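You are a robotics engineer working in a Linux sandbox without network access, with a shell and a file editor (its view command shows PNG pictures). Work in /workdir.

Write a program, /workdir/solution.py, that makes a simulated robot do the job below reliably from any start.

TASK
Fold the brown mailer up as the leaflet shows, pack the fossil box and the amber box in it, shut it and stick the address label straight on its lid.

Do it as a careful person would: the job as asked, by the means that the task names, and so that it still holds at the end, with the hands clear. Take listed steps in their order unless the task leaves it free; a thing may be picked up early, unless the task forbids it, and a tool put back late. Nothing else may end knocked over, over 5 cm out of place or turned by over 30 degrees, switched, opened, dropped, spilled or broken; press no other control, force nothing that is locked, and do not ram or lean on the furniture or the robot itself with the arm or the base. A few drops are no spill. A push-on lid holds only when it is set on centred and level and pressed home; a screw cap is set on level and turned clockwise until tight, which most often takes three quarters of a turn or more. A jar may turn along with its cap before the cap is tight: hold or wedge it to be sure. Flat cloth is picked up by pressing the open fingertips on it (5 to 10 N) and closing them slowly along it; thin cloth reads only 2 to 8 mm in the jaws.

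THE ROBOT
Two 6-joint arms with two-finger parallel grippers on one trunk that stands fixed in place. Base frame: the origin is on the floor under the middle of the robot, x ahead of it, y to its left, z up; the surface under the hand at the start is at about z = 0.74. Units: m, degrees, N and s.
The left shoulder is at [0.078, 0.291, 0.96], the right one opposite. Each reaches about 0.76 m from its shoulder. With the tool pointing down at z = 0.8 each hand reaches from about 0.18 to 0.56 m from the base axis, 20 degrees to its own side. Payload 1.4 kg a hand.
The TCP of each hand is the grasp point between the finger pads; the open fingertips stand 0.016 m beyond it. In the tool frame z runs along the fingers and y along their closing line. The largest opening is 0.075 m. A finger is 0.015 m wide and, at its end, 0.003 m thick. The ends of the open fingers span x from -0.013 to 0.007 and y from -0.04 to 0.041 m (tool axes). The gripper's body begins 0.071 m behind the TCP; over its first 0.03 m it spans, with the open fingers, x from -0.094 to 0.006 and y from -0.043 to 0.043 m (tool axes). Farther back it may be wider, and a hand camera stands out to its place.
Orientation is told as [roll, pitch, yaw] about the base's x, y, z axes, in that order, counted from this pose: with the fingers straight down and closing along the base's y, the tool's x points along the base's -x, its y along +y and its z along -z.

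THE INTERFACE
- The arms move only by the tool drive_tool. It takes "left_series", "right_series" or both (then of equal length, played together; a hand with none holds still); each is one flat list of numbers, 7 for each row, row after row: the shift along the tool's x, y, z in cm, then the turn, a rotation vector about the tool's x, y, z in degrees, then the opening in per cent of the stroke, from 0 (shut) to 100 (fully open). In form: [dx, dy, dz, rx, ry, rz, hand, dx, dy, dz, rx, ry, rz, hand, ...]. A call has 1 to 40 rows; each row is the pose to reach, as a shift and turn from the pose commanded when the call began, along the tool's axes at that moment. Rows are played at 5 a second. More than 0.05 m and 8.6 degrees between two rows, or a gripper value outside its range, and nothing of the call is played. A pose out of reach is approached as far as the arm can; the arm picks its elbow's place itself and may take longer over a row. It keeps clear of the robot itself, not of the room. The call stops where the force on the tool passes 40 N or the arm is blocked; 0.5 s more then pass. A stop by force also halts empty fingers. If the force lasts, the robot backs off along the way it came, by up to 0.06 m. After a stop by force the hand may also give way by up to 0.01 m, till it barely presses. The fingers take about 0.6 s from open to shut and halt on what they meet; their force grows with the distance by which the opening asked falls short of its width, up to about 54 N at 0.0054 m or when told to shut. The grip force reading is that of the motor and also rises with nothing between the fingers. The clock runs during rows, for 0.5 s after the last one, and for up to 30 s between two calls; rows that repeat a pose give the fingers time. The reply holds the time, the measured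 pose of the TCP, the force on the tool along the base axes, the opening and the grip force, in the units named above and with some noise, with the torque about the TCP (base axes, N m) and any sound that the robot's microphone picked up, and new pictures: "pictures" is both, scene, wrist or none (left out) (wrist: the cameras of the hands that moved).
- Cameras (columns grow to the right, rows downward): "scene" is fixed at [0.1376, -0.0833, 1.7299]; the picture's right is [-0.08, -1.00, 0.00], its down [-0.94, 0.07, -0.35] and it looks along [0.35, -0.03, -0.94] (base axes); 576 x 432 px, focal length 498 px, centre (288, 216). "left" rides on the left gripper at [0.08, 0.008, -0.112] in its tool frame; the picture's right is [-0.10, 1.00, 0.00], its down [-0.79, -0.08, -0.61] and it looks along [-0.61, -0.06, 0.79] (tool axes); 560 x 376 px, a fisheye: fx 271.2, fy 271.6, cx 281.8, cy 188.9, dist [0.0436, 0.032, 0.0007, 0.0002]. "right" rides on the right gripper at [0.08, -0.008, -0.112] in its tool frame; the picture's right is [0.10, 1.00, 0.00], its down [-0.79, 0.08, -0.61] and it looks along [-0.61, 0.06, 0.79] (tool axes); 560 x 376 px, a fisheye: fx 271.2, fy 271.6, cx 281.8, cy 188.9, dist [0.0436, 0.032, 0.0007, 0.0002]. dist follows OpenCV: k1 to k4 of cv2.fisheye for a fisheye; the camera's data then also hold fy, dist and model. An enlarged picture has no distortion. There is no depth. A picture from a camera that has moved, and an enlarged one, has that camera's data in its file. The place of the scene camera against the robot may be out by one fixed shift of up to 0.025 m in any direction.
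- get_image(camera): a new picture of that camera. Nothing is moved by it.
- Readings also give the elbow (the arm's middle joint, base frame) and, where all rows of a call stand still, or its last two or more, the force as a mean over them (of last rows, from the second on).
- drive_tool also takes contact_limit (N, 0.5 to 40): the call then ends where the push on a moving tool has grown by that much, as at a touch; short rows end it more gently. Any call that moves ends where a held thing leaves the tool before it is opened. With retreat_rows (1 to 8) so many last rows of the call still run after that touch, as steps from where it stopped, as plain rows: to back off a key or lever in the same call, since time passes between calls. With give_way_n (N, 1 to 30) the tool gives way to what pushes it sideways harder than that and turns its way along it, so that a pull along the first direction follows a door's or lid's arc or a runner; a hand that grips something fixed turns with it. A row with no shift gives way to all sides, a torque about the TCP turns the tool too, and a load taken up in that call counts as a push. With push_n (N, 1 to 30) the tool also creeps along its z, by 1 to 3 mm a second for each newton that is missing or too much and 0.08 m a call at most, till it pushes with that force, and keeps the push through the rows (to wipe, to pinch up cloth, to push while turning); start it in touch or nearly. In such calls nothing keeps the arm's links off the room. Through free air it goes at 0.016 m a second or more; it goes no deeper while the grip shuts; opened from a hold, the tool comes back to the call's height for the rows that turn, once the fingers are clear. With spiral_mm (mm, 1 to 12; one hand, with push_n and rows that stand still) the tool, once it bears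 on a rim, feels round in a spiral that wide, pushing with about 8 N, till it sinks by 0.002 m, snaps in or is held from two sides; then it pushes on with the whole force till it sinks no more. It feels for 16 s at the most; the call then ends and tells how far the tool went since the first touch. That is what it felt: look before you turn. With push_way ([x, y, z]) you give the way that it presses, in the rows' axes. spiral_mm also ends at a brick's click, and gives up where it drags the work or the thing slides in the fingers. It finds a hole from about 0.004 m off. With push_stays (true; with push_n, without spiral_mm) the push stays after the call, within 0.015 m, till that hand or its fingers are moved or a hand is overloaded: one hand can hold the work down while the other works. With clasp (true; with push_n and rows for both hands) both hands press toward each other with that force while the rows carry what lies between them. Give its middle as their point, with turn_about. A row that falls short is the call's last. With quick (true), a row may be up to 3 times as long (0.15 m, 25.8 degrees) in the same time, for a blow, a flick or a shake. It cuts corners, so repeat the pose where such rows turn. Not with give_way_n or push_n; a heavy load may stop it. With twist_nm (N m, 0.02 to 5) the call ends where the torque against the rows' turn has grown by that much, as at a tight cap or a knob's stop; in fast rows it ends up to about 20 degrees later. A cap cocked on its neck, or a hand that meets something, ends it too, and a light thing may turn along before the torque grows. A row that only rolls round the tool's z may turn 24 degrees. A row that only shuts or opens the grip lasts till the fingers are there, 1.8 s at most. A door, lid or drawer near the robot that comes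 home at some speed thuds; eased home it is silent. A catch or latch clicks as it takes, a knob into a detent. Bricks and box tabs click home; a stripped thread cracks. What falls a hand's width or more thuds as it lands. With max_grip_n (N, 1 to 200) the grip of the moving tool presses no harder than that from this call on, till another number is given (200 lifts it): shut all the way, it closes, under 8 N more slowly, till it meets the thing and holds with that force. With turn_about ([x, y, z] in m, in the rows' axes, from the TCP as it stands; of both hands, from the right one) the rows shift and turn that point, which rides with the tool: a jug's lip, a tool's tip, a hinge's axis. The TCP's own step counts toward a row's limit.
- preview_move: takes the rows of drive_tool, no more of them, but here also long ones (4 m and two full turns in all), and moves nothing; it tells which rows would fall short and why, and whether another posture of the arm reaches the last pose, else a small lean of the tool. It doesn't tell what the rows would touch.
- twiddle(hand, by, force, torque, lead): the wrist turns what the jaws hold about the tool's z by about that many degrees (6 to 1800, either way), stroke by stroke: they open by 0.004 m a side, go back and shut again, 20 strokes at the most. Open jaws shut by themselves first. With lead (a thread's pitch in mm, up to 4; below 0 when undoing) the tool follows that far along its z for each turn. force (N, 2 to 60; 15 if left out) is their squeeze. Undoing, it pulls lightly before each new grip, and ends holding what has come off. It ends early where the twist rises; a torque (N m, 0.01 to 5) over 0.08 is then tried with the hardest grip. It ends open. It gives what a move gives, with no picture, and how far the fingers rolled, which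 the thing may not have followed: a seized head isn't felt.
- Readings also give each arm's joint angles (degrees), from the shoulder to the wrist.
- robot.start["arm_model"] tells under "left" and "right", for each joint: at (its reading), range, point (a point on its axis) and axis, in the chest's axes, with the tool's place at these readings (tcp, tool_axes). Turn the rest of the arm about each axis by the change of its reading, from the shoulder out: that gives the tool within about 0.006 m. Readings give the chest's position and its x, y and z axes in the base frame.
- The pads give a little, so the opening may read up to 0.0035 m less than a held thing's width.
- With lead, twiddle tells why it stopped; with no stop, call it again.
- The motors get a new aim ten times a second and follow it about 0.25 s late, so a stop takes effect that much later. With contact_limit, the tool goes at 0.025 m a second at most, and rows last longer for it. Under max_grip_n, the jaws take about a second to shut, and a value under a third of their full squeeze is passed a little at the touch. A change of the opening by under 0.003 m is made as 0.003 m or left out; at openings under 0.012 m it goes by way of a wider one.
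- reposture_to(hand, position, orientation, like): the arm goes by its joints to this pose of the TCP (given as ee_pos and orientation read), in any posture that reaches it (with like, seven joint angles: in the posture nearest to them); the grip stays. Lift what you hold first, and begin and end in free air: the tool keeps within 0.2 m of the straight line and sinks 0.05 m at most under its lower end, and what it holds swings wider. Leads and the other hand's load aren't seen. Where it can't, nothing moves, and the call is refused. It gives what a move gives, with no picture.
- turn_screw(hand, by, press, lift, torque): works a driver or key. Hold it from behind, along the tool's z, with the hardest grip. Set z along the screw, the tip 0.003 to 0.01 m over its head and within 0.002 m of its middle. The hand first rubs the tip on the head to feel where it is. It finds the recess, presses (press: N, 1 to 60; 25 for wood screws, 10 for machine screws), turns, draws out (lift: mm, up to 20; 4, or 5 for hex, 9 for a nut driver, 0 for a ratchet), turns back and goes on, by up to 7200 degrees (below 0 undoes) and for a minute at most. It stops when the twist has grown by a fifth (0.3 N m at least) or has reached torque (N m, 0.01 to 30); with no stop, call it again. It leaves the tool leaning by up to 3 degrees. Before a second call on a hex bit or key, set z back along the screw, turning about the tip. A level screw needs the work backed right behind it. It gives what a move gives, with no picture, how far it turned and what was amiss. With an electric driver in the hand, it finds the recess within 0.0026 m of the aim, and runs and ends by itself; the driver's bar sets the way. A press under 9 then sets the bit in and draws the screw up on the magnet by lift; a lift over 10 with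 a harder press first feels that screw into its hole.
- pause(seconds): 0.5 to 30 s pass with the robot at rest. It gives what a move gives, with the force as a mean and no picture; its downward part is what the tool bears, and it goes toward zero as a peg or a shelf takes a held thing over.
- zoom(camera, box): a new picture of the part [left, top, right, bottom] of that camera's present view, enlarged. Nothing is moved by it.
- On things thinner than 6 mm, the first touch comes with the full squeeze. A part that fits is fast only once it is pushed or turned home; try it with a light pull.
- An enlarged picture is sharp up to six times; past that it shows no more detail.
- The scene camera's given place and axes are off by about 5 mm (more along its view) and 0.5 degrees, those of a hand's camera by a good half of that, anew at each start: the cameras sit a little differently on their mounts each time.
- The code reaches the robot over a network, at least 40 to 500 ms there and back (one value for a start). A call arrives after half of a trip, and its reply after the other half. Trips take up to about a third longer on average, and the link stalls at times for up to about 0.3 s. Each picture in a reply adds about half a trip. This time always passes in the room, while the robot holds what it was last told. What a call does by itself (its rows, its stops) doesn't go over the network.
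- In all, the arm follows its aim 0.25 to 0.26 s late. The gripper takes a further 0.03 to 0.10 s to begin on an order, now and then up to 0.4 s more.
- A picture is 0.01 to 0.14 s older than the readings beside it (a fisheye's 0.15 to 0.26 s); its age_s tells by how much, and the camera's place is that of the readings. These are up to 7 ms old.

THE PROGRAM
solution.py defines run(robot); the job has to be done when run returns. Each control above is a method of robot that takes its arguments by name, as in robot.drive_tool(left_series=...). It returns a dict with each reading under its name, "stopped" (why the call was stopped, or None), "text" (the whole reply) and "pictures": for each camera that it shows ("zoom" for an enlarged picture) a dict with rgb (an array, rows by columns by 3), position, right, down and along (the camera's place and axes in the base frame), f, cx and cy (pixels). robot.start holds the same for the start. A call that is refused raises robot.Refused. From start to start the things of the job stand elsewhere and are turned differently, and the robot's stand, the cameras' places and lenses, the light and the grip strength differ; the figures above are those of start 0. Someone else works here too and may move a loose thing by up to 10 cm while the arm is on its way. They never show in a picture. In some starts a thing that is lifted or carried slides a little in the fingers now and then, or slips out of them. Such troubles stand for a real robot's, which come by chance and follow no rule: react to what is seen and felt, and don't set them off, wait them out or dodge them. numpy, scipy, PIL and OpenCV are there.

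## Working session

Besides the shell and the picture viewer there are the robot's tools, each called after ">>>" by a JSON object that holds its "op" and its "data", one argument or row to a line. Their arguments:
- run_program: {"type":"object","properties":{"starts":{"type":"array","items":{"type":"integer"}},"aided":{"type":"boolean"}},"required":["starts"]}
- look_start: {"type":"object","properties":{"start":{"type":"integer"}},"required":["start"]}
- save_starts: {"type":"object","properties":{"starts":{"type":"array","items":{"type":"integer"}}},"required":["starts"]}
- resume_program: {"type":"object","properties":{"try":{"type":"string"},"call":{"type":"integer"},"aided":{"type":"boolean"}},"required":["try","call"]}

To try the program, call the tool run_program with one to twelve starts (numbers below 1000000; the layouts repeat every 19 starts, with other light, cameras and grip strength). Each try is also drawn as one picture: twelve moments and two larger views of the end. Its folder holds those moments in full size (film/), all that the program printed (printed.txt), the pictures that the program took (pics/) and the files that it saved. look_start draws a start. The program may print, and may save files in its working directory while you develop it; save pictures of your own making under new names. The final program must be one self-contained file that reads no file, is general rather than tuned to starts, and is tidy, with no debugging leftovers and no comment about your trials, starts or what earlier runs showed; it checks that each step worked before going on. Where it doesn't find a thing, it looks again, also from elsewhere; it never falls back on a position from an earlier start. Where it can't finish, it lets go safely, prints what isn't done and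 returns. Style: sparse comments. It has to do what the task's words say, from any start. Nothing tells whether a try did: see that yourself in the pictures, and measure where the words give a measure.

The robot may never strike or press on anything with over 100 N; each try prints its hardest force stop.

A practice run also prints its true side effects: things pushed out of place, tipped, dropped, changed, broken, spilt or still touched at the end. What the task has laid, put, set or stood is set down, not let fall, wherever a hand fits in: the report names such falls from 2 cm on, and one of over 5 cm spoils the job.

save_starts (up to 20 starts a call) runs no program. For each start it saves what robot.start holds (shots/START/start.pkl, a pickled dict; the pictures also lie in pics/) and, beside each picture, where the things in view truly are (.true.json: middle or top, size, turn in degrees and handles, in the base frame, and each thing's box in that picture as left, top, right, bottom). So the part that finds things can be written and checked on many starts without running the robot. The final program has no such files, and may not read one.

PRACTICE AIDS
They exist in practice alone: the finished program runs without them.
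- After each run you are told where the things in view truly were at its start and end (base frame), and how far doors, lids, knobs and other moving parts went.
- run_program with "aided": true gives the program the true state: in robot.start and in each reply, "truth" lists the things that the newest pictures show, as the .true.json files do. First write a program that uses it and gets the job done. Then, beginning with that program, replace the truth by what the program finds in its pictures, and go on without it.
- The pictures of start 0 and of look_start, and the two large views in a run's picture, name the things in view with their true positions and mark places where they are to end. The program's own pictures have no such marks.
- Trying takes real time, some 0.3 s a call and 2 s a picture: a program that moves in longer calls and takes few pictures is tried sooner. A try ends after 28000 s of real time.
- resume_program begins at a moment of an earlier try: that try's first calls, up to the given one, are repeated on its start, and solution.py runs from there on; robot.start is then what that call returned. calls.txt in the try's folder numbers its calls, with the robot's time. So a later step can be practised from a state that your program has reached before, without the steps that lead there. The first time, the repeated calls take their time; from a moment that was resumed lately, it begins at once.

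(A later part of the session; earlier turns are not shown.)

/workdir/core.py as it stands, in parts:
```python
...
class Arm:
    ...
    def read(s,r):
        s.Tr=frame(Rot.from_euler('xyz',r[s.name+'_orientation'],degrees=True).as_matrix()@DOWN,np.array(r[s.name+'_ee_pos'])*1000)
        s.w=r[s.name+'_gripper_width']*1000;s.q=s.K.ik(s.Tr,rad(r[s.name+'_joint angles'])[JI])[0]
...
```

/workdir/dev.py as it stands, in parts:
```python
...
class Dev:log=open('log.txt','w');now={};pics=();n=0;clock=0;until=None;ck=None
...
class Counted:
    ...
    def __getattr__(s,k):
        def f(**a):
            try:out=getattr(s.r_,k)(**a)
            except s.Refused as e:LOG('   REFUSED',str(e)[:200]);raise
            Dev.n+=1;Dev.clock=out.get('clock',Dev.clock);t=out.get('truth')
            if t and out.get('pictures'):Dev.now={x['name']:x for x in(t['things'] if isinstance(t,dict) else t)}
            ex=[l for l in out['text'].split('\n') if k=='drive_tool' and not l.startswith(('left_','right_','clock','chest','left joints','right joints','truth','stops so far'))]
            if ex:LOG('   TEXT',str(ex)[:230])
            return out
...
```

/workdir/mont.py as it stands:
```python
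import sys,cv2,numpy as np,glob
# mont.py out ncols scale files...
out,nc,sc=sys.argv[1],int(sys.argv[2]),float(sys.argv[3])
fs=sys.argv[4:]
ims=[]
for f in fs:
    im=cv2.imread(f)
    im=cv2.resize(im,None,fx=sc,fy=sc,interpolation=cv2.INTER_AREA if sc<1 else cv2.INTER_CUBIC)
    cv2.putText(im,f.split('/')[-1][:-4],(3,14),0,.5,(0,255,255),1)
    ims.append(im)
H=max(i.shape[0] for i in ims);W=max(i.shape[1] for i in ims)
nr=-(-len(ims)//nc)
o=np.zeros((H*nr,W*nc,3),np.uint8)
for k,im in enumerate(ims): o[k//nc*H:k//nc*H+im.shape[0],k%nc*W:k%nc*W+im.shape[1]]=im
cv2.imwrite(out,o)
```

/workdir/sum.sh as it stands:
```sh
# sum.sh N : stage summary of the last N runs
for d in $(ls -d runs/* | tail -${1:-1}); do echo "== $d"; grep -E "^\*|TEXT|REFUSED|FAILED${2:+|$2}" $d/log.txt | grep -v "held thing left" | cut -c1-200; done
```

>>> {"op": "run_program", "data": {
  "starts": [15,0,4,7,9,13],
  "aided": true
}}

```text
start 15: the program ran to its end; ended at 484 s after 189 calls; force stops 0; side effects: swap box front is still touched; picture: runs/077_start15/film.png
truly, at the start (base frame, m): brown mailer middle [0.359, -0.015, 0.741], turned -81.0 degrees; fossil box middle [0.484, 0.263, 0.753], turned -87.0 degrees; brown mailer inside top [0.363, -0.015, 0.743], turned -81.0 degrees; amber box middle [0.388, 0.258, 0.753], turned -87.0 degrees; address label middle [0.444, -0.408, 0.815], turned -64.0 degrees; brown mailer right front ear middle [0.295, -0.133, 0.741], turned to -0.0 degrees (shut 90.0, open 0.0); brown mailer left inner wall middle [0.33, 0.163, 0.741], turned to 0.0 degrees (shut 90.0, open 0.0); brown mailer right outer wall middle [0.378, -0.129, 0.741], turned to -0.0 degrees (shut 90.0, open 0.0); brown mailer left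 wall top middle [0.335, 0.131, 0.741], turned to 0.0 degrees (shut 90.0, open 0.0); brown mailer right wall top middle [0.383, -0.162, 0.741], turned to 0.0 degrees (shut 90.0, open 0.0); brown mailer left outer wall middle [0.341, 0.099, 0.741], turned to -0.0 degrees (shut 90.0, open 0.0); brown mailer front wall middle [0.277, -0.028, 0.741], turned to 0.0 degrees (shut 90.0, open 0.0); brown mailer right inner wall middle [0.388, -0.194, 0.741], turned to 0.0 degrees (shut 90.0, open 0.0); swap tray middle [0.436, 0.26, 0.746], turned -87.0 degrees; brown mailer left back ear middle [0.423, 0.103, 0.741], turned to 0.0 degrees (shut 90.0, open 0.0); brown mailer right back ear middle [0.457, -0.107, 0.741], turned to 0.0 degrees (shut 90.0, open 0.0)
truly, at the end (base frame, m): brown mailer middle [0.412, -0.039, 0.741], turned -85.0 degrees; fossil box middle [0.484, 0.263, 0.753], turned -87.0 degrees; brown mailer inside top [0.416, -0.039, 0.743], turned -85.0 degrees; amber box middle [0.388, 0.258, 0.753], turned -87.0 degrees; address label middle [0.444, -0.408, 0.815], turned -64.0 degrees; brown mailer right front ear middle [0.368, -0.15, 0.77], turned to 0.0 degrees (shut 90.0, open 0.0); brown mailer front wall middle [0.359, -0.044, 0.771], turned to 90.8 degrees (shut 90.0, open 0.0); brown mailer right outer wall middle [0.422, -0.155, 0.742], turned to 0.0 degrees (shut 90.0, open 0.0); brown mailer right wall top middle [0.425, -0.187, 0.742], turned to -0.0 degrees (shut 90.0, open 0.0); brown mailer right back ear middle [0.483, -0.14, 0.769], turned to -7.8 degrees (shut 90.0, open 0.0); brown mailer back wall middle [0.471, -0.035, 0.771], turned to 80.7 degrees (shut 90.0, open 0.0); brown mailer right inner wall middle [0.427, -0.219,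 0.742], turned to 0.1 degrees (shut 90.0, open 0.0); brown mailer right lid wing middle [0.491, -0.129, 0.852], turned to -0.0 degrees (shut 90.0, open 0.0); brown mailer lid middle [0.483, -0.034, 0.852], turned to 0.9 degrees (shut 90.0, open 0.0); brown mailer left front ear middle [0.348, 0.062, 0.77], turned to -4.7 degrees (shut 90.0, open 0.0); brown mailer left outer wall middle [0.403, 0.076, 0.742], turned to 0.1 degrees (shut 90.0, open 0.0)
truly, parts that move: brown mailer right front ear turns from 90 (shut) to 0 (open) degrees: -0 at the start, -0 to -0 on the way, 0 at the end; brown mailer left inner wall turns from 90 (shut) to 0 (open) degrees: 0 at the start, 0 to 0.1 on the way, 0 at the end; brown mailer right outer wall turns from 90 (shut) to 0 (open) degrees: -0 at the start, -0.1 to 2.5 on the way, 0 at the end; brown mailer left wall top turns from 90 (shut) to 0 (open) degrees: 0 at the start, -0.1 to 0 on the way, -0 at the end; brown mailer right wall top turns from 90 (shut) to 0 (open) degrees: 0 at the start, -0.2 to 0.2 on the way, -0 at the end; brown mailer left outer wall turns from 90 (shut) to 0 (open) degrees: -0 at the start, -0 to 2.5 on the way, 0.1 at the end; brown mailer front wall turns from 90 (shut) to 0 (open) degrees: 0 at the start, 0 to 90.8 on the way, 90.8 at the end; brown mailer right inner wall turns from 90 (shut) to 0 (open) degrees: 0 at the start, 0 to 0.5 on the way, 0.1 at the end

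start 0: the program ran to its end; ended at 520 s after 191 calls; force stops 0; side effects: swap box is still touched; swap box front is still touched; picture: runs/077_start0/film.png
truly, at the start (base frame, m): brown mailer middle [0.432, -0.033, 0.741], turned -110.0 degrees; fossil box middle [0.532, 0.252, 0.753], turned -103.0 degrees; brown mailer inside top [0.436, -0.034, 0.743], turned -110.0 degrees; amber box middle [0.438, 0.273, 0.753], turned -103.0 degrees; address label middle [0.471, -0.367, 0.815], turned -55.0 degrees; brown mailer right front ear middle [0.319, -0.105, 0.741], turned to -0.0 degrees (shut 90.0, open 0.0); brown mailer right wall top middle [0.383, -0.172, 0.741], turned to 0.0 degrees (shut 90.0, open 0.0); brown mailer right outer wall middle [0.394, -0.141, 0.741], turned to -0.0 degrees (shut 90.0, open 0.0); brown mailer right inner wall middle [0.372, -0.203, 0.741], turned to 0.0 degrees (shut 90.0, open 0.0); brown mailer front wall middle [0.354, -0.005, 0.741], turned to 0.0 degrees (shut 90.0, open 0.0); brown mailer right back ear middle [0.474, -0.16, 0.741], turned to 0.0 degrees (shut 90.0, open 0.0); brown mailer left front ear middle [0.39, 0.095, 0.741], turned to -0.0 degrees (shut 90.0, open 0.0); brown mailer back wall middle [0.511, -0.061, 0.741], turned to -0.0 degrees (shut 90.0, open 0.0); brown mailer right lid wing middle [0.557, -0.179, 0.741], turned to 0.0 degrees (shut 90.0, open 0.0); brown mailer left wall top middle [0.482, 0.107, 0.741], turned to 0.0 degrees (shut 90.0, open 0.0); brown mailer left outer wall middle [0.471, 0.076, 0.741], turned to -0.0 degrees (shut 90.0, open 0.0)
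truly, at the end (base frame, m): brown mailer middle [0.404, -0.024, 0.741], turned -95.0 degrees; fossil box middle [0.532, 0.252, 0.753], turned -103.0 degrees; brown mailer inside top [0.408, -0.025, 0.743], turned -95.0 degrees; amber box middle [0.438, 0.273, 0.753], turned -103.0 degrees; address label middle [0.471, -0.367, 0.815], turned -55.0 degrees; brown mailer right front ear middle [0.34, -0.125, 0.77], turned to 0.0 degrees (shut 90.0, open 0.0); brown mailer front wall middle [0.35, -0.02, 0.771], turned to 89.0 degrees (shut 90.0, open 0.0); brown mailer right outer wall middle [0.394, -0.139, 0.742], turned to 0.0 degrees (shut 90.0, open 0.0); brown mailer right wall top middle [0.391, -0.172, 0.742], turned to -0.0 degrees (shut 90.0, open 0.0); brown mailer right back ear middle [0.456, -0.135, 0.769], turned to -10.1 degrees (shut 90.0, open 0.0); brown mailer back wall middle [0.461, -0.029, 0.771], turned to 83.1 degrees (shut 90.0, open 0.0); brown mailer right inner wall middle [0.388, -0.204, 0.742], turned to 0.0 degrees (shut 90.0, open 0.0); brown mailer right lid wing middle [0.462, -0.126, 0.853], turned to 1.4 degrees (shut 90.0, open 0.0); brown mailer lid middle [0.47, -0.03, 0.852], turned to 0.8 degrees (shut 90.0, open 0.0); brown mailer left front ear middle [0.358, 0.086, 0.77], turned to -3.3 degrees (shut 90.0, open 0.0); brown mailer left outer wall middle [0.414, 0.091, 0.742], turned to 0.0 degrees (shut 90.0, open 0.0)
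truly, parts that move: brown mailer right front ear turns from 90 (shut) to 0 (open) degrees: -0 at the start, -0 to -0 on the way, 0 at the end; brown mailer right wall top turns from 90 (shut) to 0 (open) degrees: 0 at the start, -0.1 to 0 on the way, -0 at the end; brown mailer right outer wall turns from 90 (shut) to 0 (open) degrees: -0 at the start, -0 to 2.8 on the way, 0 at the end; brown mailer right inner wall turns from 90 (shut) to 0 (open) degrees: 0 at the start, 0 to 0.1 on the way, 0 at the end; brown mailer front wall turns from 90 (shut) to 0 (open) degrees: 0 at the start, 0 to 89 on the way, 89 at the end; brown mailer right back ear turns from 90 (shut) to 0 (open) degrees: 0 at the start, -22.8 to 0 on the way, -10.1 at the end; brown mailer left front ear turns from 90 (shut) to 0 (open) degrees: -0 at the start, -11 to 0.1 on the way, -3.3 at the end; brown mailer back wall turns from 90 (shut) to 0 (open) degrees: -0 at the start, -0 to 146 on the way, 83.1 at the end

start 4: the program ran to its end; ended at 509 s after 195 calls; force stops 0; side effects: swap box front is still touched; picture: runs/077_start4/film.png
truly, at the start (base frame, m): brown mailer middle [0.25, 0.08, 0.741], turned -114.0 degrees; fossil box middle [0.328, 0.365, 0.753], turned 96.0 degrees; brown mailer inside top [0.254, 0.078, 0.743], turned -114.0 degrees; amber box middle [0.423, 0.376, 0.753], turned 96.0 degrees; address label middle [0.345, -0.302, 0.815], turned -98.0 degrees; brown mailer right back ear middle [0.281, -0.051, 0.741], turned to 0.0 degrees (shut 90.0, open 0.0); brown mailer right outer wall middle [0.203, -0.026, 0.741], turned to -0.0 degrees (shut 90.0, open 0.0); brown mailer back wall middle [0.326, 0.045, 0.741], turned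 to -0.0 degrees (shut 90.0, open 0.0); brown mailer left inner wall middle [0.324, 0.244, 0.741], turned to 0.0 degrees (shut 90.0, open 0.0); brown mailer right wall top middle [0.189, -0.056, 0.741], turned to 0.0 degrees (shut 90.0, open 0.0); brown mailer right lid wing middle [0.362, -0.076, 0.741], turned to 0.0 degrees (shut 90.0, open 0.0); swap tray middle [0.375, 0.37, 0.746], turned 96.0 degrees; brown mailer left wall top middle [0.311, 0.215, 0.741], turned to 0.0 degrees (shut 90.0, open 0.0); brown mailer right inner wall middle [0.176, -0.085, 0.741], turned to 0.0 degrees (shut 90.0, open 0.0); brown mailer lid middle [0.401, 0.012, 0.741], turned to -0.0 degrees (shut 90.0, open 0.0); brown mailer left front ear middle [0.219, 0.21, 0.741], turned to -0.0 degrees (shut 90.0, open 0.0)
truly, at the end (base frame, m): brown mailer middle [0.419, 0.071, 0.742], turned -89.0 degrees; brown mailer inside top [0.423, 0.071, 0.743], turned -89.0 degrees; amber box middle [0.423, 0.376, 0.753], turned 96.0 degrees; address label middle [0.345, -0.302, 0.815], turned -98.0 degrees; brown mailer left front ear middle [0.362, 0.176, 0.77], turned to 0.0 degrees (shut 90.0, open 0.0); brown mailer front wall middle [0.365, 0.07, 0.771], turned to 89.1 degrees (shut 90.0, open 0.0); brown mailer left outer wall middle [0.416, 0.186, 0.742], turned to 0.1 degrees (shut 90.0, open 0.0); brown mailer left wall top middle [0.416, 0.219, 0.742], turned to 0.7 degrees (shut 90.0, open 0.0); brown mailer left back ear middle [0.483, 0.179, 0.767], turned to -4.2 degrees (shut 90.0, open 0.0); brown mailer left inner wall middle [0.415, 0.252, 0.742], turned to 0.5 degrees (shut 90.0, open 0.0); brown mailer back wall middle [0.484, 0.073, 0.769], turned to 68.5 degrees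 (shut 90.0, open 0.0); brown mailer left lid wing middle [0.483, 0.169, 0.848], turned to 7.6 degrees (shut 90.0, open 0.0); brown mailer lid middle [0.488, 0.073, 0.848], turned to 29.3 degrees (shut 90.0, open 0.0); brown mailer right front ear middle [0.367, -0.037, 0.77], turned to -1.5 degrees (shut 90.0, open 0.0); brown mailer right outer wall middle [0.422, -0.044, 0.742], turned to 0.4 degrees (shut 90.0, open 0.0); brown mailer right back ear middle [0.488, -0.033, 0.767], turned to -4.1 degrees (shut 90.0, open 0.0)
truly, parts that move: brown mailer right back ear turns from 90 (shut) to 0 (open) degrees: 0 at the start, -17.7 to 0.1 on the way, -4.1 at the end; brown mailer right outer wall turns from 90 (shut) to 0 (open) degrees: -0 at the start, -0 to 3 on the way, 0.4 at the end; brown mailer back wall turns from 90 (shut) to 0 (open) degrees: -0 at the start, -0 to 144.1 on the way, 68.5 at the end; brown mailer left inner wall turns from 90 (shut) to 0 (open) degrees: 0 at the start, 0 to 0.5 on the way, 0.5 at the end; brown mailer right wall top turns from 90 (shut) to 0 (open) degrees: 0 at the start, -0.1 to 0.1 on the way, 0.1 at the end; brown mailer right lid wing turns from 90 (shut) to 0 (open) degrees: 0 at the start, -0.2 to 9 on the way, -0.2 at the end; brown mailer left wall top turns from 90 (shut) to 0 (open) degrees: 0 at the start, -0.3 to 0.7 on the way, 0.7 at the end; brown mailer right inner wall turns from 90 (shut) to 0 (open) degrees: 0 at the start, 0 to 0.1 on the way, 0.1 at the end
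raising the front wall: stopped in row 3 (right hand): the arm was blocked (hand on something outside); the commanded pose is now the measured one

start 7: the program ran to its end; ended at 62 s after 29 calls; force stops 0; side effects: none; picture: runs/077_start7/film.png
truly, at the start (base frame, m): brown mailer middle [0.242, -0.012, 0.741], turned -76.0 degrees; fossil box middle [0.417, 0.287, 0.753], turned 159.0 degrees; brown mailer inside top [0.246, -0.011, 0.743], turned -76.0 degrees; amber box middle [0.451, 0.376, 0.753], turned 159.0 degrees; address label middle [0.383, -0.359, 0.815], turned -83.0 degrees; brown mailer right back ear middle [0.348, -0.094, 0.741], turned to 0.0 degrees (shut 90.0, open 0.0); brown mailer right outer wall middle [0.271, -0.124, 0.741], turned to -0.0 degrees (shut 90.0, open 0.0); brown mailer right wall top middle [0.279, -0.155, 0.741], turned to 0.0 degrees (shut 90.0, open 0.0); brown mailer right inner wall middle [0.287, -0.187, 0.741], turned to 0.0 degrees (shut 90.0, open 0.0); brown mailer right lid wing middle [0.427, -0.063, 0.741], turned to 0.0 degrees (shut 90.0, open 0.0); brown mailer back wall middle [0.323, 0.009, 0.741], turned to -0.0 degrees (shut 90.0, open 0.0); brown mailer right front ear middle [0.189, -0.135, 0.741], turned to -0.0 degrees (shut 90.0, open 0.0); brown mailer left back ear middle [0.295, 0.112, 0.741], turned to 0.0 degrees (shut 90.0, open 0.0); brown mailer left lid wing middle [0.379, 0.123, 0.741], turned to 0.0 degrees (shut 90.0, open 0.0); brown mailer left wall top middle [0.205, 0.132, 0.741], turned to 0.0 degrees (shut 90.0, open 0.0); brown mailer left outer wall middle [0.213, 0.1, 0.741], turned to -0.0 degrees (shut 90.0, open 0.0)
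truly, at the end (base frame, m): brown mailer middle [0.278, 0.002, 0.742], turned -83.0 degrees; fossil box middle [0.417, 0.287, 0.753], turned 159.0 degrees; brown mailer inside top [0.282, 0.002, 0.743], turned -83.0 degrees; amber box middle [0.451, 0.376, 0.753], turned 159.0 degrees; address label middle [0.383, -0.359, 0.815], turned -83.0 degrees; brown mailer right lid wing middle [0.454, -0.074, 0.742], turned to 0.0 degrees (shut 90.0, open 0.0); brown mailer left lid wing middle [0.431, 0.117, 0.742], turned to 0.0 degrees (shut 90.0, open 0.0); brown mailer left back ear middle [0.347, 0.117, 0.742], turned to 0.0 degrees (shut 90.0, open 0.0); brown mailer right back ear middle [0.372, -0.094, 0.742], turned to 0.0 degrees (shut 90.0, open 0.0); brown mailer lid middle [0.442, 0.022, 0.741], turned to 0.0 degrees (shut 90.0, open 0.0); brown mailer tuck flap middle [0.52, 0.031, 0.742], turned to 0.0 degrees (shut 90.0, open 0.0); brown mailer back wall middle [0.361, 0.012, 0.742], turned to -0.0 degrees (shut 90.0, open 0.0); brown mailer left outer wall middle [0.264, 0.117, 0.742], turned to 0.0 degrees (shut 90.0, open 0.0); brown mailer left wall top middle [0.261, 0.149, 0.742], turned to 0.0 degrees (shut 90.0, open 0.0); brown mailer left inner wall middle [0.257, 0.181, 0.742], turned to 0.0 degrees (shut 90.0, open 0.0); brown mailer right outer wall middle [0.292, -0.113, 0.742], turned to 0.0 degrees (shut 90.0, open 0.0)
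truly, parts that move: brown mailer right back ear turns from 90 (shut) to 0 (open) degrees: 0 at the start, 0 to 0 on the way, 0 at the end; brown mailer right outer wall turns from 90 (shut) to 0 (open) degrees: -0 at the start, -0 to -0 on the way, 0 at the end; brown mailer right wall top turns from 90 (shut) to 0 (open) degrees: 0 at the start, 0 to 0 on the way, 0 at the end; brown mailer right inner wall turns from 90 (shut) to 0 (open) degrees: 0 at the start, 0 to 0 on the way, 0 at the end; brown mailer right lid wing turns from 90 (shut) to 0 (open) degrees: 0 at the start, 0 to 0 on the way, 0 at the end; brown mailer back wall turns from 90 (shut) to 0 (open) degrees: -0 at the start, -0 to -0 on the way, -0 at the end; brown mailer right front ear turns from 90 (shut) to 0 (open) degrees: -0 at the start, -0 to -0 on the way, 0 at the end; brown mailer left back ear turns from 90 (shut) to 0 (open) degrees: 0 at the start, 0 to 0 on the way, 0 at the end
solution.py:183: RuntimeWarning: invalid value encountered in sqrt
  W0=inv(S);sd=np.sqrt(np.diag(S));cost=lambda y:(y-y0)@W0@(y-y0)/2

start 9: the program ran to its end; ended at 98 s after 45 calls; force stops 0; side effects: swap box is still touched; picture: runs/077_start9/film.png
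truly, at the start (base frame, m): brown mailer middle [0.462, 0.128, 0.741], turned -85.0 degrees; fossil box middle [0.604, 0.326, 0.753], turned -169.0 degrees; brown mailer inside top [0.466, 0.129, 0.743], turned -85.0 degrees; amber box middle [0.586, 0.42, 0.753], turned -169.0 degrees; address label middle [0.502, -0.253, 0.815], turned -50.0 degrees; brown mailer right front ear middle [0.388, 0.016, 0.741], turned to -0.0 degrees (shut 90.0, open 0.0); brown mailer front wall middle [0.379, 0.122, 0.741], turned to 0.0 degrees (shut 90.0, open 0.0); brown mailer right wall top middle [0.474, -0.019, 0.741], turned to 0.0 degrees (shut 90.0, open 0.0); brown mailer right inner wall middle [0.476, -0.052, 0.741], turned to 0.0 degrees (shut 90.0, open 0.0); brown mailer right outer wall middle [0.471, 0.013, 0.741], turned to -0.0 degrees (shut 90.0, open 0.0); brown mailer left front ear middle [0.371, 0.228, 0.741], turned to -0.0 degrees (shut 90.0, open 0.0); brown mailer right back ear middle [0.552, 0.029, 0.741], turned to 0.0 degrees (shut 90.0, open 0.0); label feeder middle [0.537, -0.224, 0.777], turned -50.0 degrees; brown mailer left inner wall middle [0.447, 0.308, 0.741], turned to 0.0 degrees (shut 90.0, open 0.0); brown mailer back wall middle [0.545, 0.135, 0.741], turned to -0.0 degrees (shut 90.0, open 0.0); brown mailer left outer wall middle [0.452, 0.244, 0.741], turned to -0.0 degrees (shut 90.0, open 0.0)
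truly, at the end (base frame, m): brown mailer middle [0.464, 0.133, 0.741], turned -95.0 degrees; fossil box middle [0.605, 0.326, 0.753], turned -169.0 degrees; brown mailer inside top [0.468, 0.133, 0.743], turned -95.0 degrees; amber box middle [0.586, 0.42, 0.753], turned -168.0 degrees; address label middle [0.502, -0.253, 0.815], turned -50.0 degrees; brown mailer back wall middle [0.547, 0.126, 0.742], turned to 0.0 degrees (shut 90.0, open 0.0); brown mailer front wall middle [0.381, 0.14, 0.742], turned to 0.0 degrees (shut 90.0, open 0.0); brown mailer left outer wall middle [0.473, 0.248, 0.742], turned to 0.0 degrees (shut 90.0, open 0.0); brown mailer right outer wall middle [0.454, 0.018, 0.742], turned to 0.0 degrees (shut 90.0, open 0.0); brown mailer left back ear middle [0.554, 0.232, 0.742], turned to 0.1 degrees (shut 90.0, open 0.0); brown mailer right back ear middle [0.536, 0.02, 0.742], turned to 0.0 degrees (shut 90.0, open 0.0); brown mailer left front ear middle [0.391, 0.246, 0.742], turned to 0.0 degrees (shut 90.0, open 0.0); brown mailer right front ear middle [0.373, 0.034, 0.742], turned to 0.0 degrees (shut 90.0, open 0.0); brown mailer left wall top middle [0.476, 0.281, 0.742], turned to -0.1 degrees (shut 90.0, open 0.0); brown mailer right wall top middle [0.451, -0.015, 0.742], turned to -0.1 degrees (shut 90.0, open 0.0); brown mailer lid middle [0.628, 0.119, 0.742], turned to 0.0 degrees (shut 90.0, open 0.0)
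truly, parts that move: brown mailer right front ear turns from 90 (shut) to 0 (open) degrees: -0 at the start, -0 to -0 on the way, 0 at the end; brown mailer front wall turns from 90 (shut) to 0 (open) degrees: 0 at the start, 0 to 0 on the way, 0 at the end; brown mailer right wall top turns from 90 (shut) to 0 (open) degrees: 0 at the start, -0.1 to 0 on the way, -0.1 at the end; brown mailer right inner wall turns from 90 (shut) to 0 (open) degrees: 0 at the start, 0 to 0.1 on the way, 0 at the end; brown mailer right outer wall turns from 90 (shut) to 0 (open) degrees: -0 at the start, -0 to -0 on the way, 0 at the end; brown mailer left front ear turns from 90 (shut) to 0 (open) degrees: -0 at the start, -0 to -0 on the way, 0 at the end; brown mailer right back ear turns from 90 (shut) to 0 (open) degrees: 0 at the start, 0 to 0 on the way, 0 at the end; brown mailer left inner wall turns from 90 (shut) to 0 (open) degrees: 0 at the start, 0 to 0.2 on the way, 0.1 at the end
creasing the back wall: the mailer is not where it was
creasing the back wall: [469. -60. 766.] is out of reach for the right arm
creasing the back wall: [469. -60. 766.] is out of reach for the right arm

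start 13: the program ran to its end; ended at 225 s after 103 calls; force stops 0; side effects: none; picture: runs/077_start13/film.png
truly, at the start (base frame, m): brown mailer middle [0.353, 0.064, 0.741], turned -125.0 degrees; fossil box middle [0.448, 0.352, 0.753], turned -109.0 degrees; brown mailer inside top [0.357, 0.062, 0.743], turned -125.0 degrees; amber box middle [0.357, 0.382, 0.753], turned -109.0 degrees; address label middle [0.393, -0.28, 0.815], turned -77.0 degrees; brown mailer right outer wall middle [0.287, -0.031, 0.741], turned to -0.0 degrees (shut 90.0, open 0.0); brown mailer right wall top middle [0.269, -0.058, 0.741], turned to 0.0 degrees (shut 90.0, open 0.0); swap tray middle [0.403, 0.367, 0.746], turned -109.0 degrees; brown mailer right inner wall middle [0.25, -0.084, 0.741], turned to 0.0 degrees (shut 90.0, open 0.0); brown mailer right front ear middle [0.225, 0.024, 0.741], turned to -0.0 degrees (shut 90.0, open 0.0); brown mailer right back ear middle [0.36, -0.07, 0.741], turned to 0.0 degrees (shut 90.0, open 0.0); brown mailer left front ear middle [0.346, 0.198, 0.741], turned to -0.0 degrees (shut 90.0, open 0.0); brown mailer front wall middle [0.285, 0.112, 0.741], turned to 0.0 degrees (shut 90.0, open 0.0); brown mailer left inner wall middle [0.456, 0.213, 0.741], turned to 0.0 degrees (shut 90.0, open 0.0); brown mailer left wall top middle [0.438, 0.186, 0.741], turned to 0.0 degrees (shut 90.0, open 0.0); brown mailer back wall middle [0.422, 0.017, 0.741], turned to -0.0 degrees (shut 90.0, open 0.0)
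truly, at the end (base frame, m): brown mailer middle [0.356, 0.069, 0.742], turned -121.0 degrees; fossil box middle [0.448, 0.352, 0.753], turned -109.0 degrees; brown mailer inside top [0.359, 0.066, 0.743], turned -121.0 degrees; amber box middle [0.357, 0.382, 0.753], turned -109.0 degrees; address label middle [0.393, -0.28, 0.815], turned -77.0 degrees; brown mailer front wall middle [0.285, 0.111, 0.745], turned to 7.8 degrees (shut 90.0, open 0.0); brown mailer right lid wing middle [0.444, -0.096, 0.777], turned to -0.2 degrees (shut 90.0, open 0.0); brown mailer left front ear middle [0.34, 0.202, 0.745], turned to 0.0 degrees (shut 90.0, open 0.0); brown mailer left outer wall middle [0.415, 0.168, 0.742], turned to 0.8 degrees (shut 90.0, open 0.0); brown mailer lid middle [0.493, -0.013, 0.777], turned to -1.7 degrees (shut 90.0, open 0.0); brown mailer right back ear middle [0.371, -0.064, 0.751], turned to -0.6 degrees (shut 90.0, open 0.0); brown mailer tuck flap middle [0.557, -0.051, 0.801], turned to -0.0 degrees (shut 90.0, open 0.0); brown mailer right front ear middle [0.231, 0.019, 0.745], turned to 0.0 degrees (shut 90.0, open 0.0); brown mailer back wall middle [0.426, 0.027, 0.751], turned to 19.5 degrees (shut 90.0, open 0.0); brown mailer left wall top middle [0.432, 0.196, 0.742], turned to -0.1 degrees (shut 90.0, open 0.0); brown mailer right outer wall middle [0.297, -0.031, 0.742], turned to 0.8 degrees (shut 90.0, open 0.0)
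truly, parts that move: brown mailer right outer wall turns from 90 (shut) to 0 (open) degrees: -0 at the start, -0 to 0.9 on the way, 0.8 at the end; brown mailer right wall top turns from 90 (shut) to 0 (open) degrees: 0 at the start, -0.1 to 0 on the way, -0.1 at the end; brown mailer right inner wall turns from 90 (shut) to 0 (open) degrees: 0 at the start, 0 to 0.1 on the way, 0.1 at the end; brown mailer right front ear turns from 90 (shut) to 0 (open) degrees: -0 at the start, -0 to -0 on the way, 0 at the end; brown mailer right back ear turns from 90 (shut) to 0 (open) degrees: 0 at the start, -0.6 to 0 on the way, -0.6 at the end; brown mailer left front ear turns from 90 (shut) to 0 (open) degrees: -0 at the start, -0 to -0 on the way, 0 at the end; brown mailer front wall turns from 90 (shut) to 0 (open) degrees: 0 at the start, 0 to 7.8 on the way, 7.8 at the end; brown mailer left inner wall turns from 90 (shut) to 0 (open) degrees: 0 at the start, 0 to 0.1 on the way, 0.1 at the end
```

```bash
cd /workdir && bash sum.sh 6 CHECK
```

```text
== runs/077_start0
* 11 finding the mailer ok [431. -28. -20.] 
CHECKPOINT 1 call 11 t 19.3 crease_walls
* 25 making room ok [372.  -4. -18.] 
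* 58 creasing the back wall ok [379.  -4. -18.] back=21(20)
* 76 creasing the front wall NOT OK [380.  -4. -18.] front=10(7) back=19(19)
* 94 creasing the front wall NOT OK [379.  -5. -18.] front=10(7) back=19(19)
* 112 creasing the front wall ok [379.  -6. -18.] front=15(14) back=25(25)
CHECKPOINT 2 call 113 t 264.5 stand_back
* 124 making room ok [363.  -1. -18.] front=15 back=26
* 145 raising the back wall ok [364.  -1. -18.] front=15(14) back=80(79)
* 157 setting the back wall ok [364.  -2. -18.] front=15 back=88 earBL=-8 earBR=-8
CHECKPOINT 3 call 157 t 432.8 stand_front
* 171 making room ok [407. -16.  -5.] front=15 back=86 earBL=-9 earBR=-8
   TEXT ['the left forearm leant on something, up to 6 N']
* 190 raising the front wall ok [404. -21.  -5.] back=85(83) earFL=2(-3) earBL=-10 earBR=-8(-10)
CHECKPOINT 4 call 190 t 519.0 first_side
* ALL DONE
* truth front=89 earBR=-10 back=83 earFL=-3
== runs/077_start13
* 11 finding the mailer ok [359.  63. -34.] 
CHECKPOINT 1 call 11 t 19.2 crease_walls
* 24 making room ok [359.  71. -30.] 
* 48 creasing the back wall ok [361.  71. -29.] back=22(21)
* 66 creasing the front wall NOT OK [359.  73. -29.] front=8(7) back=20(19)
* 84 creasing the front wall NOT OK [358.  72. -29.] front=10(8) back=19(19)
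* 102 creasing the front wall NOT OK [358.  72. -29.] front=9(8) back=20(20)
* END 102 Unfinished('creasing the front wall') [('run', 931), ('crease_walls', 834), ('attempt', 915), ('attempt', 560)]
* truth front=8 back=20
== runs/077_start15
* 11 finding the mailer ok [357. -17.   9.] 
CHECKPOINT 1 call 11 t 16.9 crease_walls
* 23 making room ok [362. -35.  17.] 
* 56 creasing the back wall ok [365. -37.  17.] back=21(20)
* 74 creasing the front wall NOT OK [363. -38.  17.] front=10(8) back=19(18) wingL=1(4)
* 92 creasing the front wall NOT OK [363. -38.  17.] front=9(8) back=19(18) wingL=1(4)
* 110 creasing the front wall ok [362. -38.  17.] front=14(12) back=24(23) wingL=2(11)
CHECKPOINT 2 call 111 t 242.6 stand_back
* 122 making room ok [360. -39.  17.] front=14 back=25
* 143 raising the back wall ok [360. -40.  18.] front=14(12) back=80(79)
* 155 setting the back wall ok [357. -41.  19.] front=14 back=86 earBL=-5 earBR=-6
CHECKPOINT 3 call 155 t 402.0 stand_front
* 169 making room ok [405. -41.   3.] front=13 back=85 earBL=-7 earBR=-6
* 188 raising the front wall ok [405. -46.   3.] back=84(81) earFL=-1(-5) earBL=-7 wingL=5 earBR=-6(-8)
CHECKPOINT 4 call 188 t 483.0 first_side
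* ALL DONE
* truth front=91 earBR=-8 back=81 earFL=-5
== runs/077_start4
* 11 finding the mailer ok [243.  79. -25.] 
CHECKPOINT 1 call 11 t 19.8 crease_walls
 L 27 scene FAILED 20/0.08  [325. -26.  10.] err [ 40.6 -20.8  14.9] 
* 50 making room ok [303. -21.   5.] 
* 74 creasing the back wall ok [304. -21.   5.] back=23(21)
* 92 creasing the front wall ok [302. -22.   4.] front=15(15) back=23(23) wingL=0(8)
CHECKPOINT 2 call 93 t 206.5 stand_back
* 118 making room ok [320.  53. -12.] front=16 back=24
* 139 raising the back wall ok [322.  53. -12.] front=15(15) back=82(79) wingL=1(8)
* 151 setting the back wall ok [321.  53. -12.] front=15 back=88 earBL=-6 earBR=-6
CHECKPOINT 3 call 151 t 398.5 stand_front
* 166 making room ok [416.  59. -13.] front=16 back=85 earBL=-7 wingL=4 earBR=-6
   TEXT ['stopped in row 3 (right hand): the arm was blocked (hand on something outside); the commanded pose is now the measured one']
* TROUBLE 170 raising the front wall : stopped in row 3 (right hand): the arm was blocked (hand on something outside); the commanded pose is now the measured one ['<lambda>', 'raise_front', 'press_dow
   TEXT ['the right forearm leant on something, up to 5 N']
* 194 raising the front wall ok [409.  68.   0.] back=85(68) lid=-3(29) earBL=-6(-4) wingL=3(8) earBR=-6
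CHECKPOINT 4 call 194 t 508.2 first_side
* ALL DONE
* truth front=89 earBL=-4 back=68 wingL=8 lid=29
== runs/077_start7
* 11 finding the mailer ok [240. -16.  14.] 
CHECKPOINT 1 call 11 t 18.0 crease_walls
* END 28 LinAlgError('Matrix is not positive definite') [('fit_mailer', 190), ('search', 175), ('cholesky', 897), ('_raise_linalgerror_nonposdef', 166)]
* truth 
== runs/077_start9
* 11 finding the mailer ok [456. 128.   6.] 
CHECKPOINT 1 call 11 t 19.6 crease_walls
 L 27 scene FAILED 20/0.07  [383. 142. -30.] err [-80.5   9.5 -25.5] 
* 27 making room ok [383. 142. -30.] 
 L 29 left FAILED 8/0.08  [383. 142. -30.] err [-80.5   9.5 -25.5] tip [0. 0. 0.] 
 L 30 left FAILED 13/0.12  [383. 142. -30.] err [-80.5   9.5 -25.5] tip [0. 0. 0.] 
* TROUBLE 30 creasing the back wall : the mailer is not where it was ['<lambda>', 'crease_back', 'press_down']
* TROUBLE 40 creasing the back wall : [469. -60. 766.] is out of reach for the right arm ['<lambda>', 'crease_back', 'loosen', 'flick', 'swing', 'go']
* TROUBLE 42 creasing the back wall : [469. -60. 766.] is out of reach for the right arm ['<lambda>', 'crease_back', 'loosen', 'flick', 'swing', 'go']
* END 44 Unfinished('creasing the back wall') [('run', 931), ('crease_walls', 833), ('attempt', 915), ('attempt', 560)]
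* truth 
```

```bash
cd /workdir && for k in 9 4; do grep -E "slide|plan|^ L.*scene" runs/077_start$k/log.txt | sed -n 2,27p | cut -c1-120; echo; done; sed -n '/^\* 56 /,/^\* 110/p' runs/077_start15/log.txt | grep -vE "press_down|lift_off" | cut -c1-140 | sed -n '3,14p;29,40p'
```

```text
 plan [('crease_back', 1), ('crease_front', 1)] 29 [390.  60.  30.] [-30.   30.4] 0.3
 plan [('crease_back', -1), ('crease_front', -1)] 31 [378. 140. -30.] [-30.  29.] 0.3
 plan [('crease_back', -1), ('crease_front', -1)] 31 [378. 140. -30.] [-30.  29.] 0.4
   12 slide<settle l [-30. 150.  60.] err [-1.1  0.6  0.1] F [ 0.3 -0.2 -0.5] w 0.0
   12 slide<settle r [ -20. -170.   60.] err [1.1 0.6 1. ] F [-0.1 -0.  -0.2] w 0.0
   15 slide<settle l [-30. 150.  15.] err [-0.4 -0.7  0.1] F [ 0.1  0.1 -0.1] w 0.0
   15 slide<settle r [ -20. -170.   15.] err [2.  0.5 1.5] F [-0.1  0.  -0.4] w 0.0
   16 slide<settle l [-30. 150.   2.] err [-5.6  1.4  3.1] F [  2.3  -1.5 -11.3] w 0.0
   16 slide<settle r [ -20. -170.    2.] err [-1.9 -0.9  2.7] F [ 0.5  0.2 -7.3] w 0.0
   17 slide<settle l [-36. 151.   2.] err [-4.5 -5.   2.9] F [ 1.4  0.3 -9. ] w 0.0
   17 slide<settle r [ -22. -171.    2.] err [22.7 -1.2  3.3] F [-3.3  0.6 -4.6] w 0.0
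   18 slide<settle l [-36. 151.   2.] err [-7.  -8.6  2.3] F [ 2.4  1.4 -8.4] w 0.0
   18 slide<settle r [ -22. -171.    2.] err [0.8 0.5 1.3] F [-3.   0.6 -6.6] w 0.0
   19 slide<settle l [-36. 151.   2.] err [-3.4 -7.2  2.4] F [ 2.9  2.3 -7.8] w 0.0
   19 slide<settle r [ -22. -171.    2.] err [15.9  2.4  2.1] F [-5.2  0.5 -5.1] w 0.0
   20 slide<settle l [-36. 151.   2.] err [ 3.2 -1.2  2.4] F [ 2.4  2.4 -6.9] w 0.0
   20 slide<settle r [ -22. -171.    2.] err [10.7  7.3  2.5] F [-6.1 -0.2 -5.5] w 0.0
   21 slide<settle l [-36. 151.   2.] err [-0.3 -1.2  2. ] F [ 2.5  2.2 -7.3] w 0.0
   21 slide<settle r [ -22. -171.    2.] err [9.9 9.5 3.2] F [-6.1 -1.  -5.8] w 0.0
   22 slide<settle l [-36. 151.   2.] err [3.  3.4 1.4] F [ 2.1  1.6 -6.5] w 0.0
   22 slide<settle r [ -22. -171.    2.] err [7.3 8.6 3.5] F [-5.8 -1.6 -6.5] w 0.0
   23 slide<settle l [-36. 151.   2.] err [3.2 4.  1.4] F [ 1.8  0.9 -6.5] w 0.0
   23 slide<settle r [ -22. -171.    2.] err [6.9 8.1 3.5] F [-5.7 -2.1 -6.7] w 0.0
   24 slide<settle l [-36. 151.   2.] err [4.  3.8 1.6] F [ 1.3  0.3 -6.5] w 0.0
   24 slide<settle r [ -22. -171.    2.] err [1.2 5.5 3.5] F [-4.6 -2.1 -7.4] w 0.0
   25 slide<settle l [-36. 150.  19.] err [ 1.4 -0.1  1.9] F [ 0.   0.  -0.9] w 0.0

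 plan [('crease_back', 1), ('crease_front', 1)] 14 [306. -20.   6.] [-30.   17.6] 0.5
 plan [('crease_back', -1), ('crease_front', -1)] 11 [318.  20. -24.] [-30.   18.3] 0.7
 plan [('crease_back', 1), ('crease_front', 1)] 14 [306. -20.   6.] [-30.   17.6] 0.5
   12 slide<settle l [-20. 170.  60.] err [-1.2 -0.5 -1.1] F [-0.   0.   1.1] w 0.0
   12 slide<settle r [ 175. -105.   60.] err [-1.2 -0.4 -0.1] F [ 0.2  0.1 -0.2] w 0.0
   15 slide<settle l [-20. 170.  15.] err [-2.2 -1.5 -0.4] F [0.2 0.3 0.1] w 0.0
   15 slide<settle r [ 175. -105.   15.] err [-1.6 -1.7 -0.7] F [ 0.2  0.2 -0.2] w 0.0
   16 slide<settle l [-20. 170.   2.] err [-6.  -1.9  2.8] F [  1.2   0.5 -11.2] w 0.0
   16 slide<settle r [ 175. -105.    2.] err [-5.  -4.6  1.3] F [ 1.   1.7 -9.5] w 0.0
   17 slide<settle l [-26. 168.   2.] err [ 0.2 11.7  2.5] F [ 0.4 -2.6 -8.8] w 0.0
   17 slide<settle r [ 170. -110.    2.] err [-25.   -5.7   0.4] F [ 3.9  0.9 -9.8] w 0.0
   18 slide<settle l [-26. 168.   2.] err [2.5 5.  2.7] F [ 0.6 -3.5 -9.6] w 0.0
   18 slide<settle r [ 170. -110.    2.] err [ 6.7 -0.3  0.5] F [ 2.5  0.9 -5.4] w 0.0
   19 slide<settle l [-26. 168.   2.] err [3.6 3.5 2.8] F [ 0.7 -4.1 -9.7] w 0.0
   19 slide<settle r [ 170. -110.    2.] err [ 3.4 -1.3 -0.7] F [ 1.6  0.9 -5.3] w 0.0
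   20 slide<settle l [-26. 168.   2.] err [6.4 5.4 2.7] F [-0.  -5.3 -8.7] w 0.0
   20 slide<settle r [ 170. -110.    2.] err [-3.2 -2.4 -1.5] F [ 1.7  1.2 -5.9] w 0.0
   21 slide<settle l [-26. 168.   2.] err [7.2 4.7 2.6] F [-0.9 -6.  -8.6] w 0.0
   21 slide<settle r [ 170. -110.    2.] err [-11.2  -2.3  -5.1] F [ 2.5  1.  -5. ] w 0.0
   22 slide<settle l [-26. 168.   2.] err [7.1 5.1 2.5] F [-1.9 -6.1 -8.7] w 0.0
   22 slide<settle r [ 170. -110.    2.] err [-21.   -1.2  -5.3] F [ 4.5  0.9 -5.7] w 0.0
   23 slide<settle l [-26. 168.   2.] err [ 3.3 -4.3  3.1] F [-1.5 -4.4 -9. ] w 0.0
   23 slide<settle r [ 170. -110.    2.] err [-13.3  -1.9  -5.3] F [ 5.3  0.8 -5.1] w 0.0
   24 slide<settle l [-26. 168.   2.] err [ 2.9 -5.3  3.2] F [-1.1 -3.6 -9. ] w 0.0
   24 slide<settle r [ 170. -110.    2.] err [28.7 -0.4 -3.7] F [-0.8 -0.3 -0.2] w 0.0
   25 slide<settle l [-29. 173.  20.] err [ 1.9 -0.3  1.2] F [-0.1 -0.2 -1.2] w 0.0

   62 under<crease_front l [202. 102.  82.] err [-1.7  1.3 -0.4] F [ 0.2 -0.2 -0. ] w 29.3
 L 63 left  94/0.56  [364. -38.  17.] err [-1.4 -2.9 -1.4] tip [ 0.5 -0.   0.1] back=21(20)
   64 under<crease_front l [202. 102.  60.] err [-1.8  0.4 -1.3] F [0.1 0.  0.3] w 29.3
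   65 under<crease_front l [202. 102.  40.] err [ 1.  -2.2  3.4] F [ 0.   0.1 -0.8] w 29.3
   66 under<crease_front l [188.  97.  40.] err [3.3 0.9 2.6] F [-1.2 -0.7 -0.3] w 29.4
   67 under<crease_front l [  7.  97. 211.] err [-1.2 -4.6  7.9] F [-0.7 -0.9 -2. ] w 29.3
   69 let_down<crease_front l [156.  97. 120.] err [-4.7 -0.7 -1.6] F [0.3 0.2 0.5] w 29.3
   70 let_down<crease_front l [171. 103. 120.] err [-1.8  1.2 -3.3] F [0.  0.1 0.9] w 29.3
 L 72 right  80/0.66  [364. -38.  17.] err [-2.4 -3.9 -1.4] tip [-0.8 -0.6 -0.2] front=10(8) back=22(18) wingL=1(4)
 L 73 left  102/0.61  [363. -39.  17.] err [-2.6 -4.6 -1.4] tip [0.1 0.9 0.8] front=10(8) back=19(18) wingL=2(4)
 L 74 scene  211/0.80  [363. -38.  17.] err [-2.7 -4.5 -1.4] front=10(8) back=19(18) wingL=1(4)
* 74 creasing the front wall NOT OK [363. -38.  17.] front=10(8) back=19(18) wingL=1(4)
   98 under<crease_front l [195. 102. 112.] err [-2.5 -2.5  0.7] F [ 0.3  0.4 -0.1] w 29.3
 L 99 left  30/0.21  [363. -38.  17.] err [-3.5 -3.6 -1.5] tip [ 4.9  6.4 -2.2] front=9(6) back=20(19) wingL=2(4)
   100 under<crease_front l [195. 102.  91.] err [1.3 0.6 2.7] F [-0.1 -0.3 -0.8] w 29.3
   101 under<crease_front l [195. 102.  71.] err [0.  0.2 0. ] F [-0.1 -0.1  0. ] w 29.3
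   102 under<crease_front l [180.  97.  71.] err [ 8.4  5.2 -1. ] F [-2.1 -1.1  0.9] w 29.4
   103 under<crease_front l [ 14.  97. 211.] err [11.1  0.6 -3.7] F [-3.6  0.5  3. ] w 29.6
   105 let_down<crease_front l [160.  97. 114.] err [-1.7 -0.1  3.7] F [ 0.2 -0.5 -1.2] w 29.4
   106 let_down<crease_front l [175. 103. 114.] err [-2.  -0.5  2.6] F [ 0.4 -0.2 -0.9] w 29.3
 L 108 right  85/0.70  [363. -38.  17.] err [-3.5 -3.7 -1.5] tip [-1.  -0.  -0.6] front=14(12) back=24(23) wingL=2(11)
 L 109 left  86/0.51  [362. -38.  17.] err [-3.5 -3.8 -1.4] tip [-1.4 -1.1  0.7] front=14(12) back=24(23) wingL=2(11)
 L 110 scene  196/0.77  [362. -38.  17.] err [-3.5 -3.8 -1.4] front=14(12) back=24(23) wingL=2(11)
* 110 creasing the front wall ok [362. -38.  17.] front=14(12) back=24(23) wingL=2(11)
```

```bash
cd /workdir && ls runs/077_start9/film runs/077_start4/film | tr '\n' ' '; python3 mont.py tmp/a.png 3 .7 runs/077_start9/film/0[3456]_*.png runs/077_start4/film/{01,11}_*.png
```

```text
runs/077_start4/film: 00_0s.png 01_21s.png 02_42s.png 03_68s.png 04_99s.png 05_136s.png 06_163s.png 07_217s.png 08_284s.png 09_409s.png 10_456s.png 11_509s.png  runs/077_start9/film: 00_0s.png 01_7s.png 02_15s.png 03_20s.png 04_36s.png 05_42s.png 06_55s.png 07_64s.png 08_77s.png 09_86s.png 10_97s.png 11_98s.png 
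```

View /workdir/tmp/a.png

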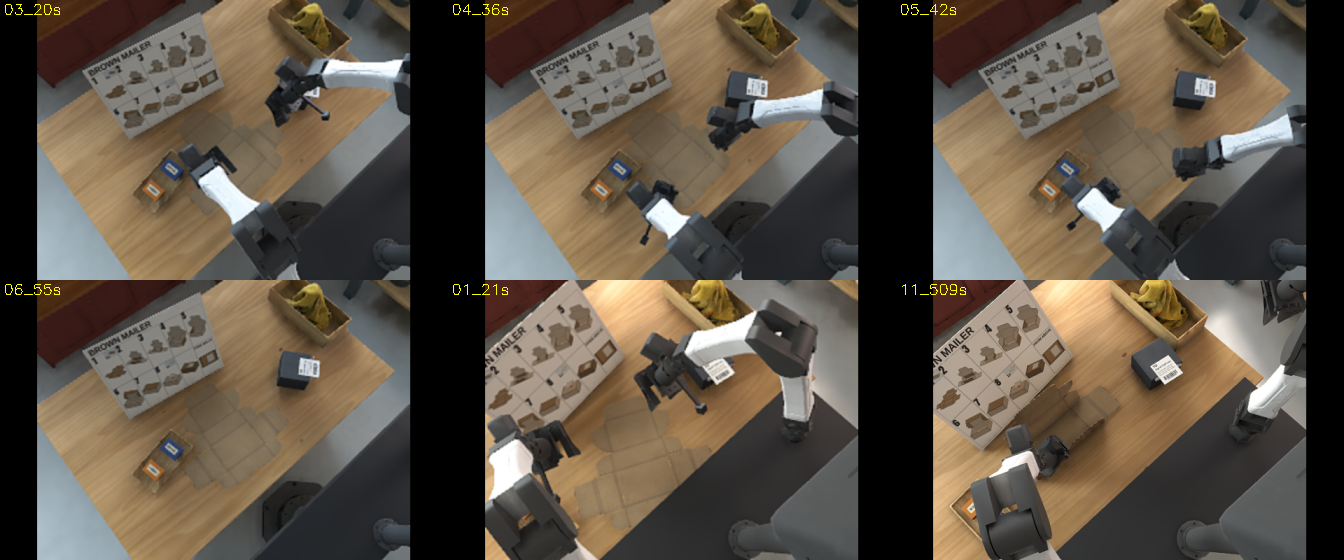

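```bash
cd /workdir && grep -E "^ L 1[034]" runs/077_start9/log.txt | cut -c1-120; sed -n '/^\* 166 /,/^ L 17[3-9]/p' runs/077_start4/log.txt | cut -c1-150; PICS="'slide'" bash mk.sh 2 077 1 >/dev/null; cat > mk.sh <<'E'
# mk.sh UNTIL [RUNDIR STAGE] ; env PICS="'a','b'" takes wrist pictures in those functions; env STOP=call number
cat vis.py core.py job.py dev.py > solution.py
echo "Dev.until=$1;Dev.pics=[$PICS];Dev.stop=${STOP:-9999}" >> solution.py
if [ -n "$2" ]; then echo "Dev.ck='$(base64 -w0 runs/$2/ck_$3.pkl)'" >> solution.py; grep "CHECKPOINT $3 " runs/$2/log.txt; fi
E
python3 - <<'E'
s=open('/workdir/dev.py').read()
s=s.replace("            try:out=getattr","            if Dev.n>=Dev.stop:Dev.stop=9999;raise KeyError('stop')\n            try:out=getattr")
open('/workdir/dev.py','w').write(s)
E
STOP=22 PICS="'slide'" bash mk.sh 2
```

```text
 L 10 left  102/0.53  [455. 129.   5.] err [-7.2  1.3  0.5] tip [ 2.1 -5.8  1.9] 
 L 13 left  123/0.61  [453. 129.   6.] err [-8.8  1.3  0.7] tip [ 0.  -2.8 -2.1] 
 L 14 right  141/0.85  [453. 130.   6.] err [-8.7  2.1  0.8] tip [ 0.7 -2.  -0.4] 
* 166 making room ok [416.  59. -13.] front=16 back=85 earBL=-7 wingL=4 earBR=-6
   167 press_down<raise_front r [ -2. -50.  43.] err [30.4 33.1 49.3] F [-1.9 -1.6 -5.7] w 59.6
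 L 168 right  75/0.47  [414.  59. -13.] err [ -1.2 -32.   -1. ] tip [10.  -3.5 -1.7] front=16(15) back=85(86) earBL=-7 wingL=3(8) earBR=-6(-6)
   169 press_down<raise_front r [ -2. -50.  20.] err [49.8 35.3 69.5] F [-3.1  0.3 -8.5] w 60.1
   TEXT ['stopped in row 3 (right hand): the arm was blocked (hand on something outside); the commanded pose is now the measured one']
* TROUBLE 170 raising the front wall : stopped in row 3 (right hand): the arm was blocked (hand on something outside); the commanded pose is now the m
   171 recover<stand_front l [-321.  440.  210.] err [0.5 2.6 4.6] F [ 0.1  0.1 -2.4] w 40.3
   172 recover<stand_front r [ 52. -18.  58.] err [-0.6  1.2  0.5] F [ 0.  -0.3  0.1] w 59.6
 L 175 scene  232/0.66  [406.  67.   1.] err [-9.4 -0.7 -0.8] front=16 back=84 lid=-3 earBL=-7 wingL=3 earBR=-6base64: extra operand ‘runs/077_start13/ck_1.pkl’
Try 'base64 --help' for more information.
```

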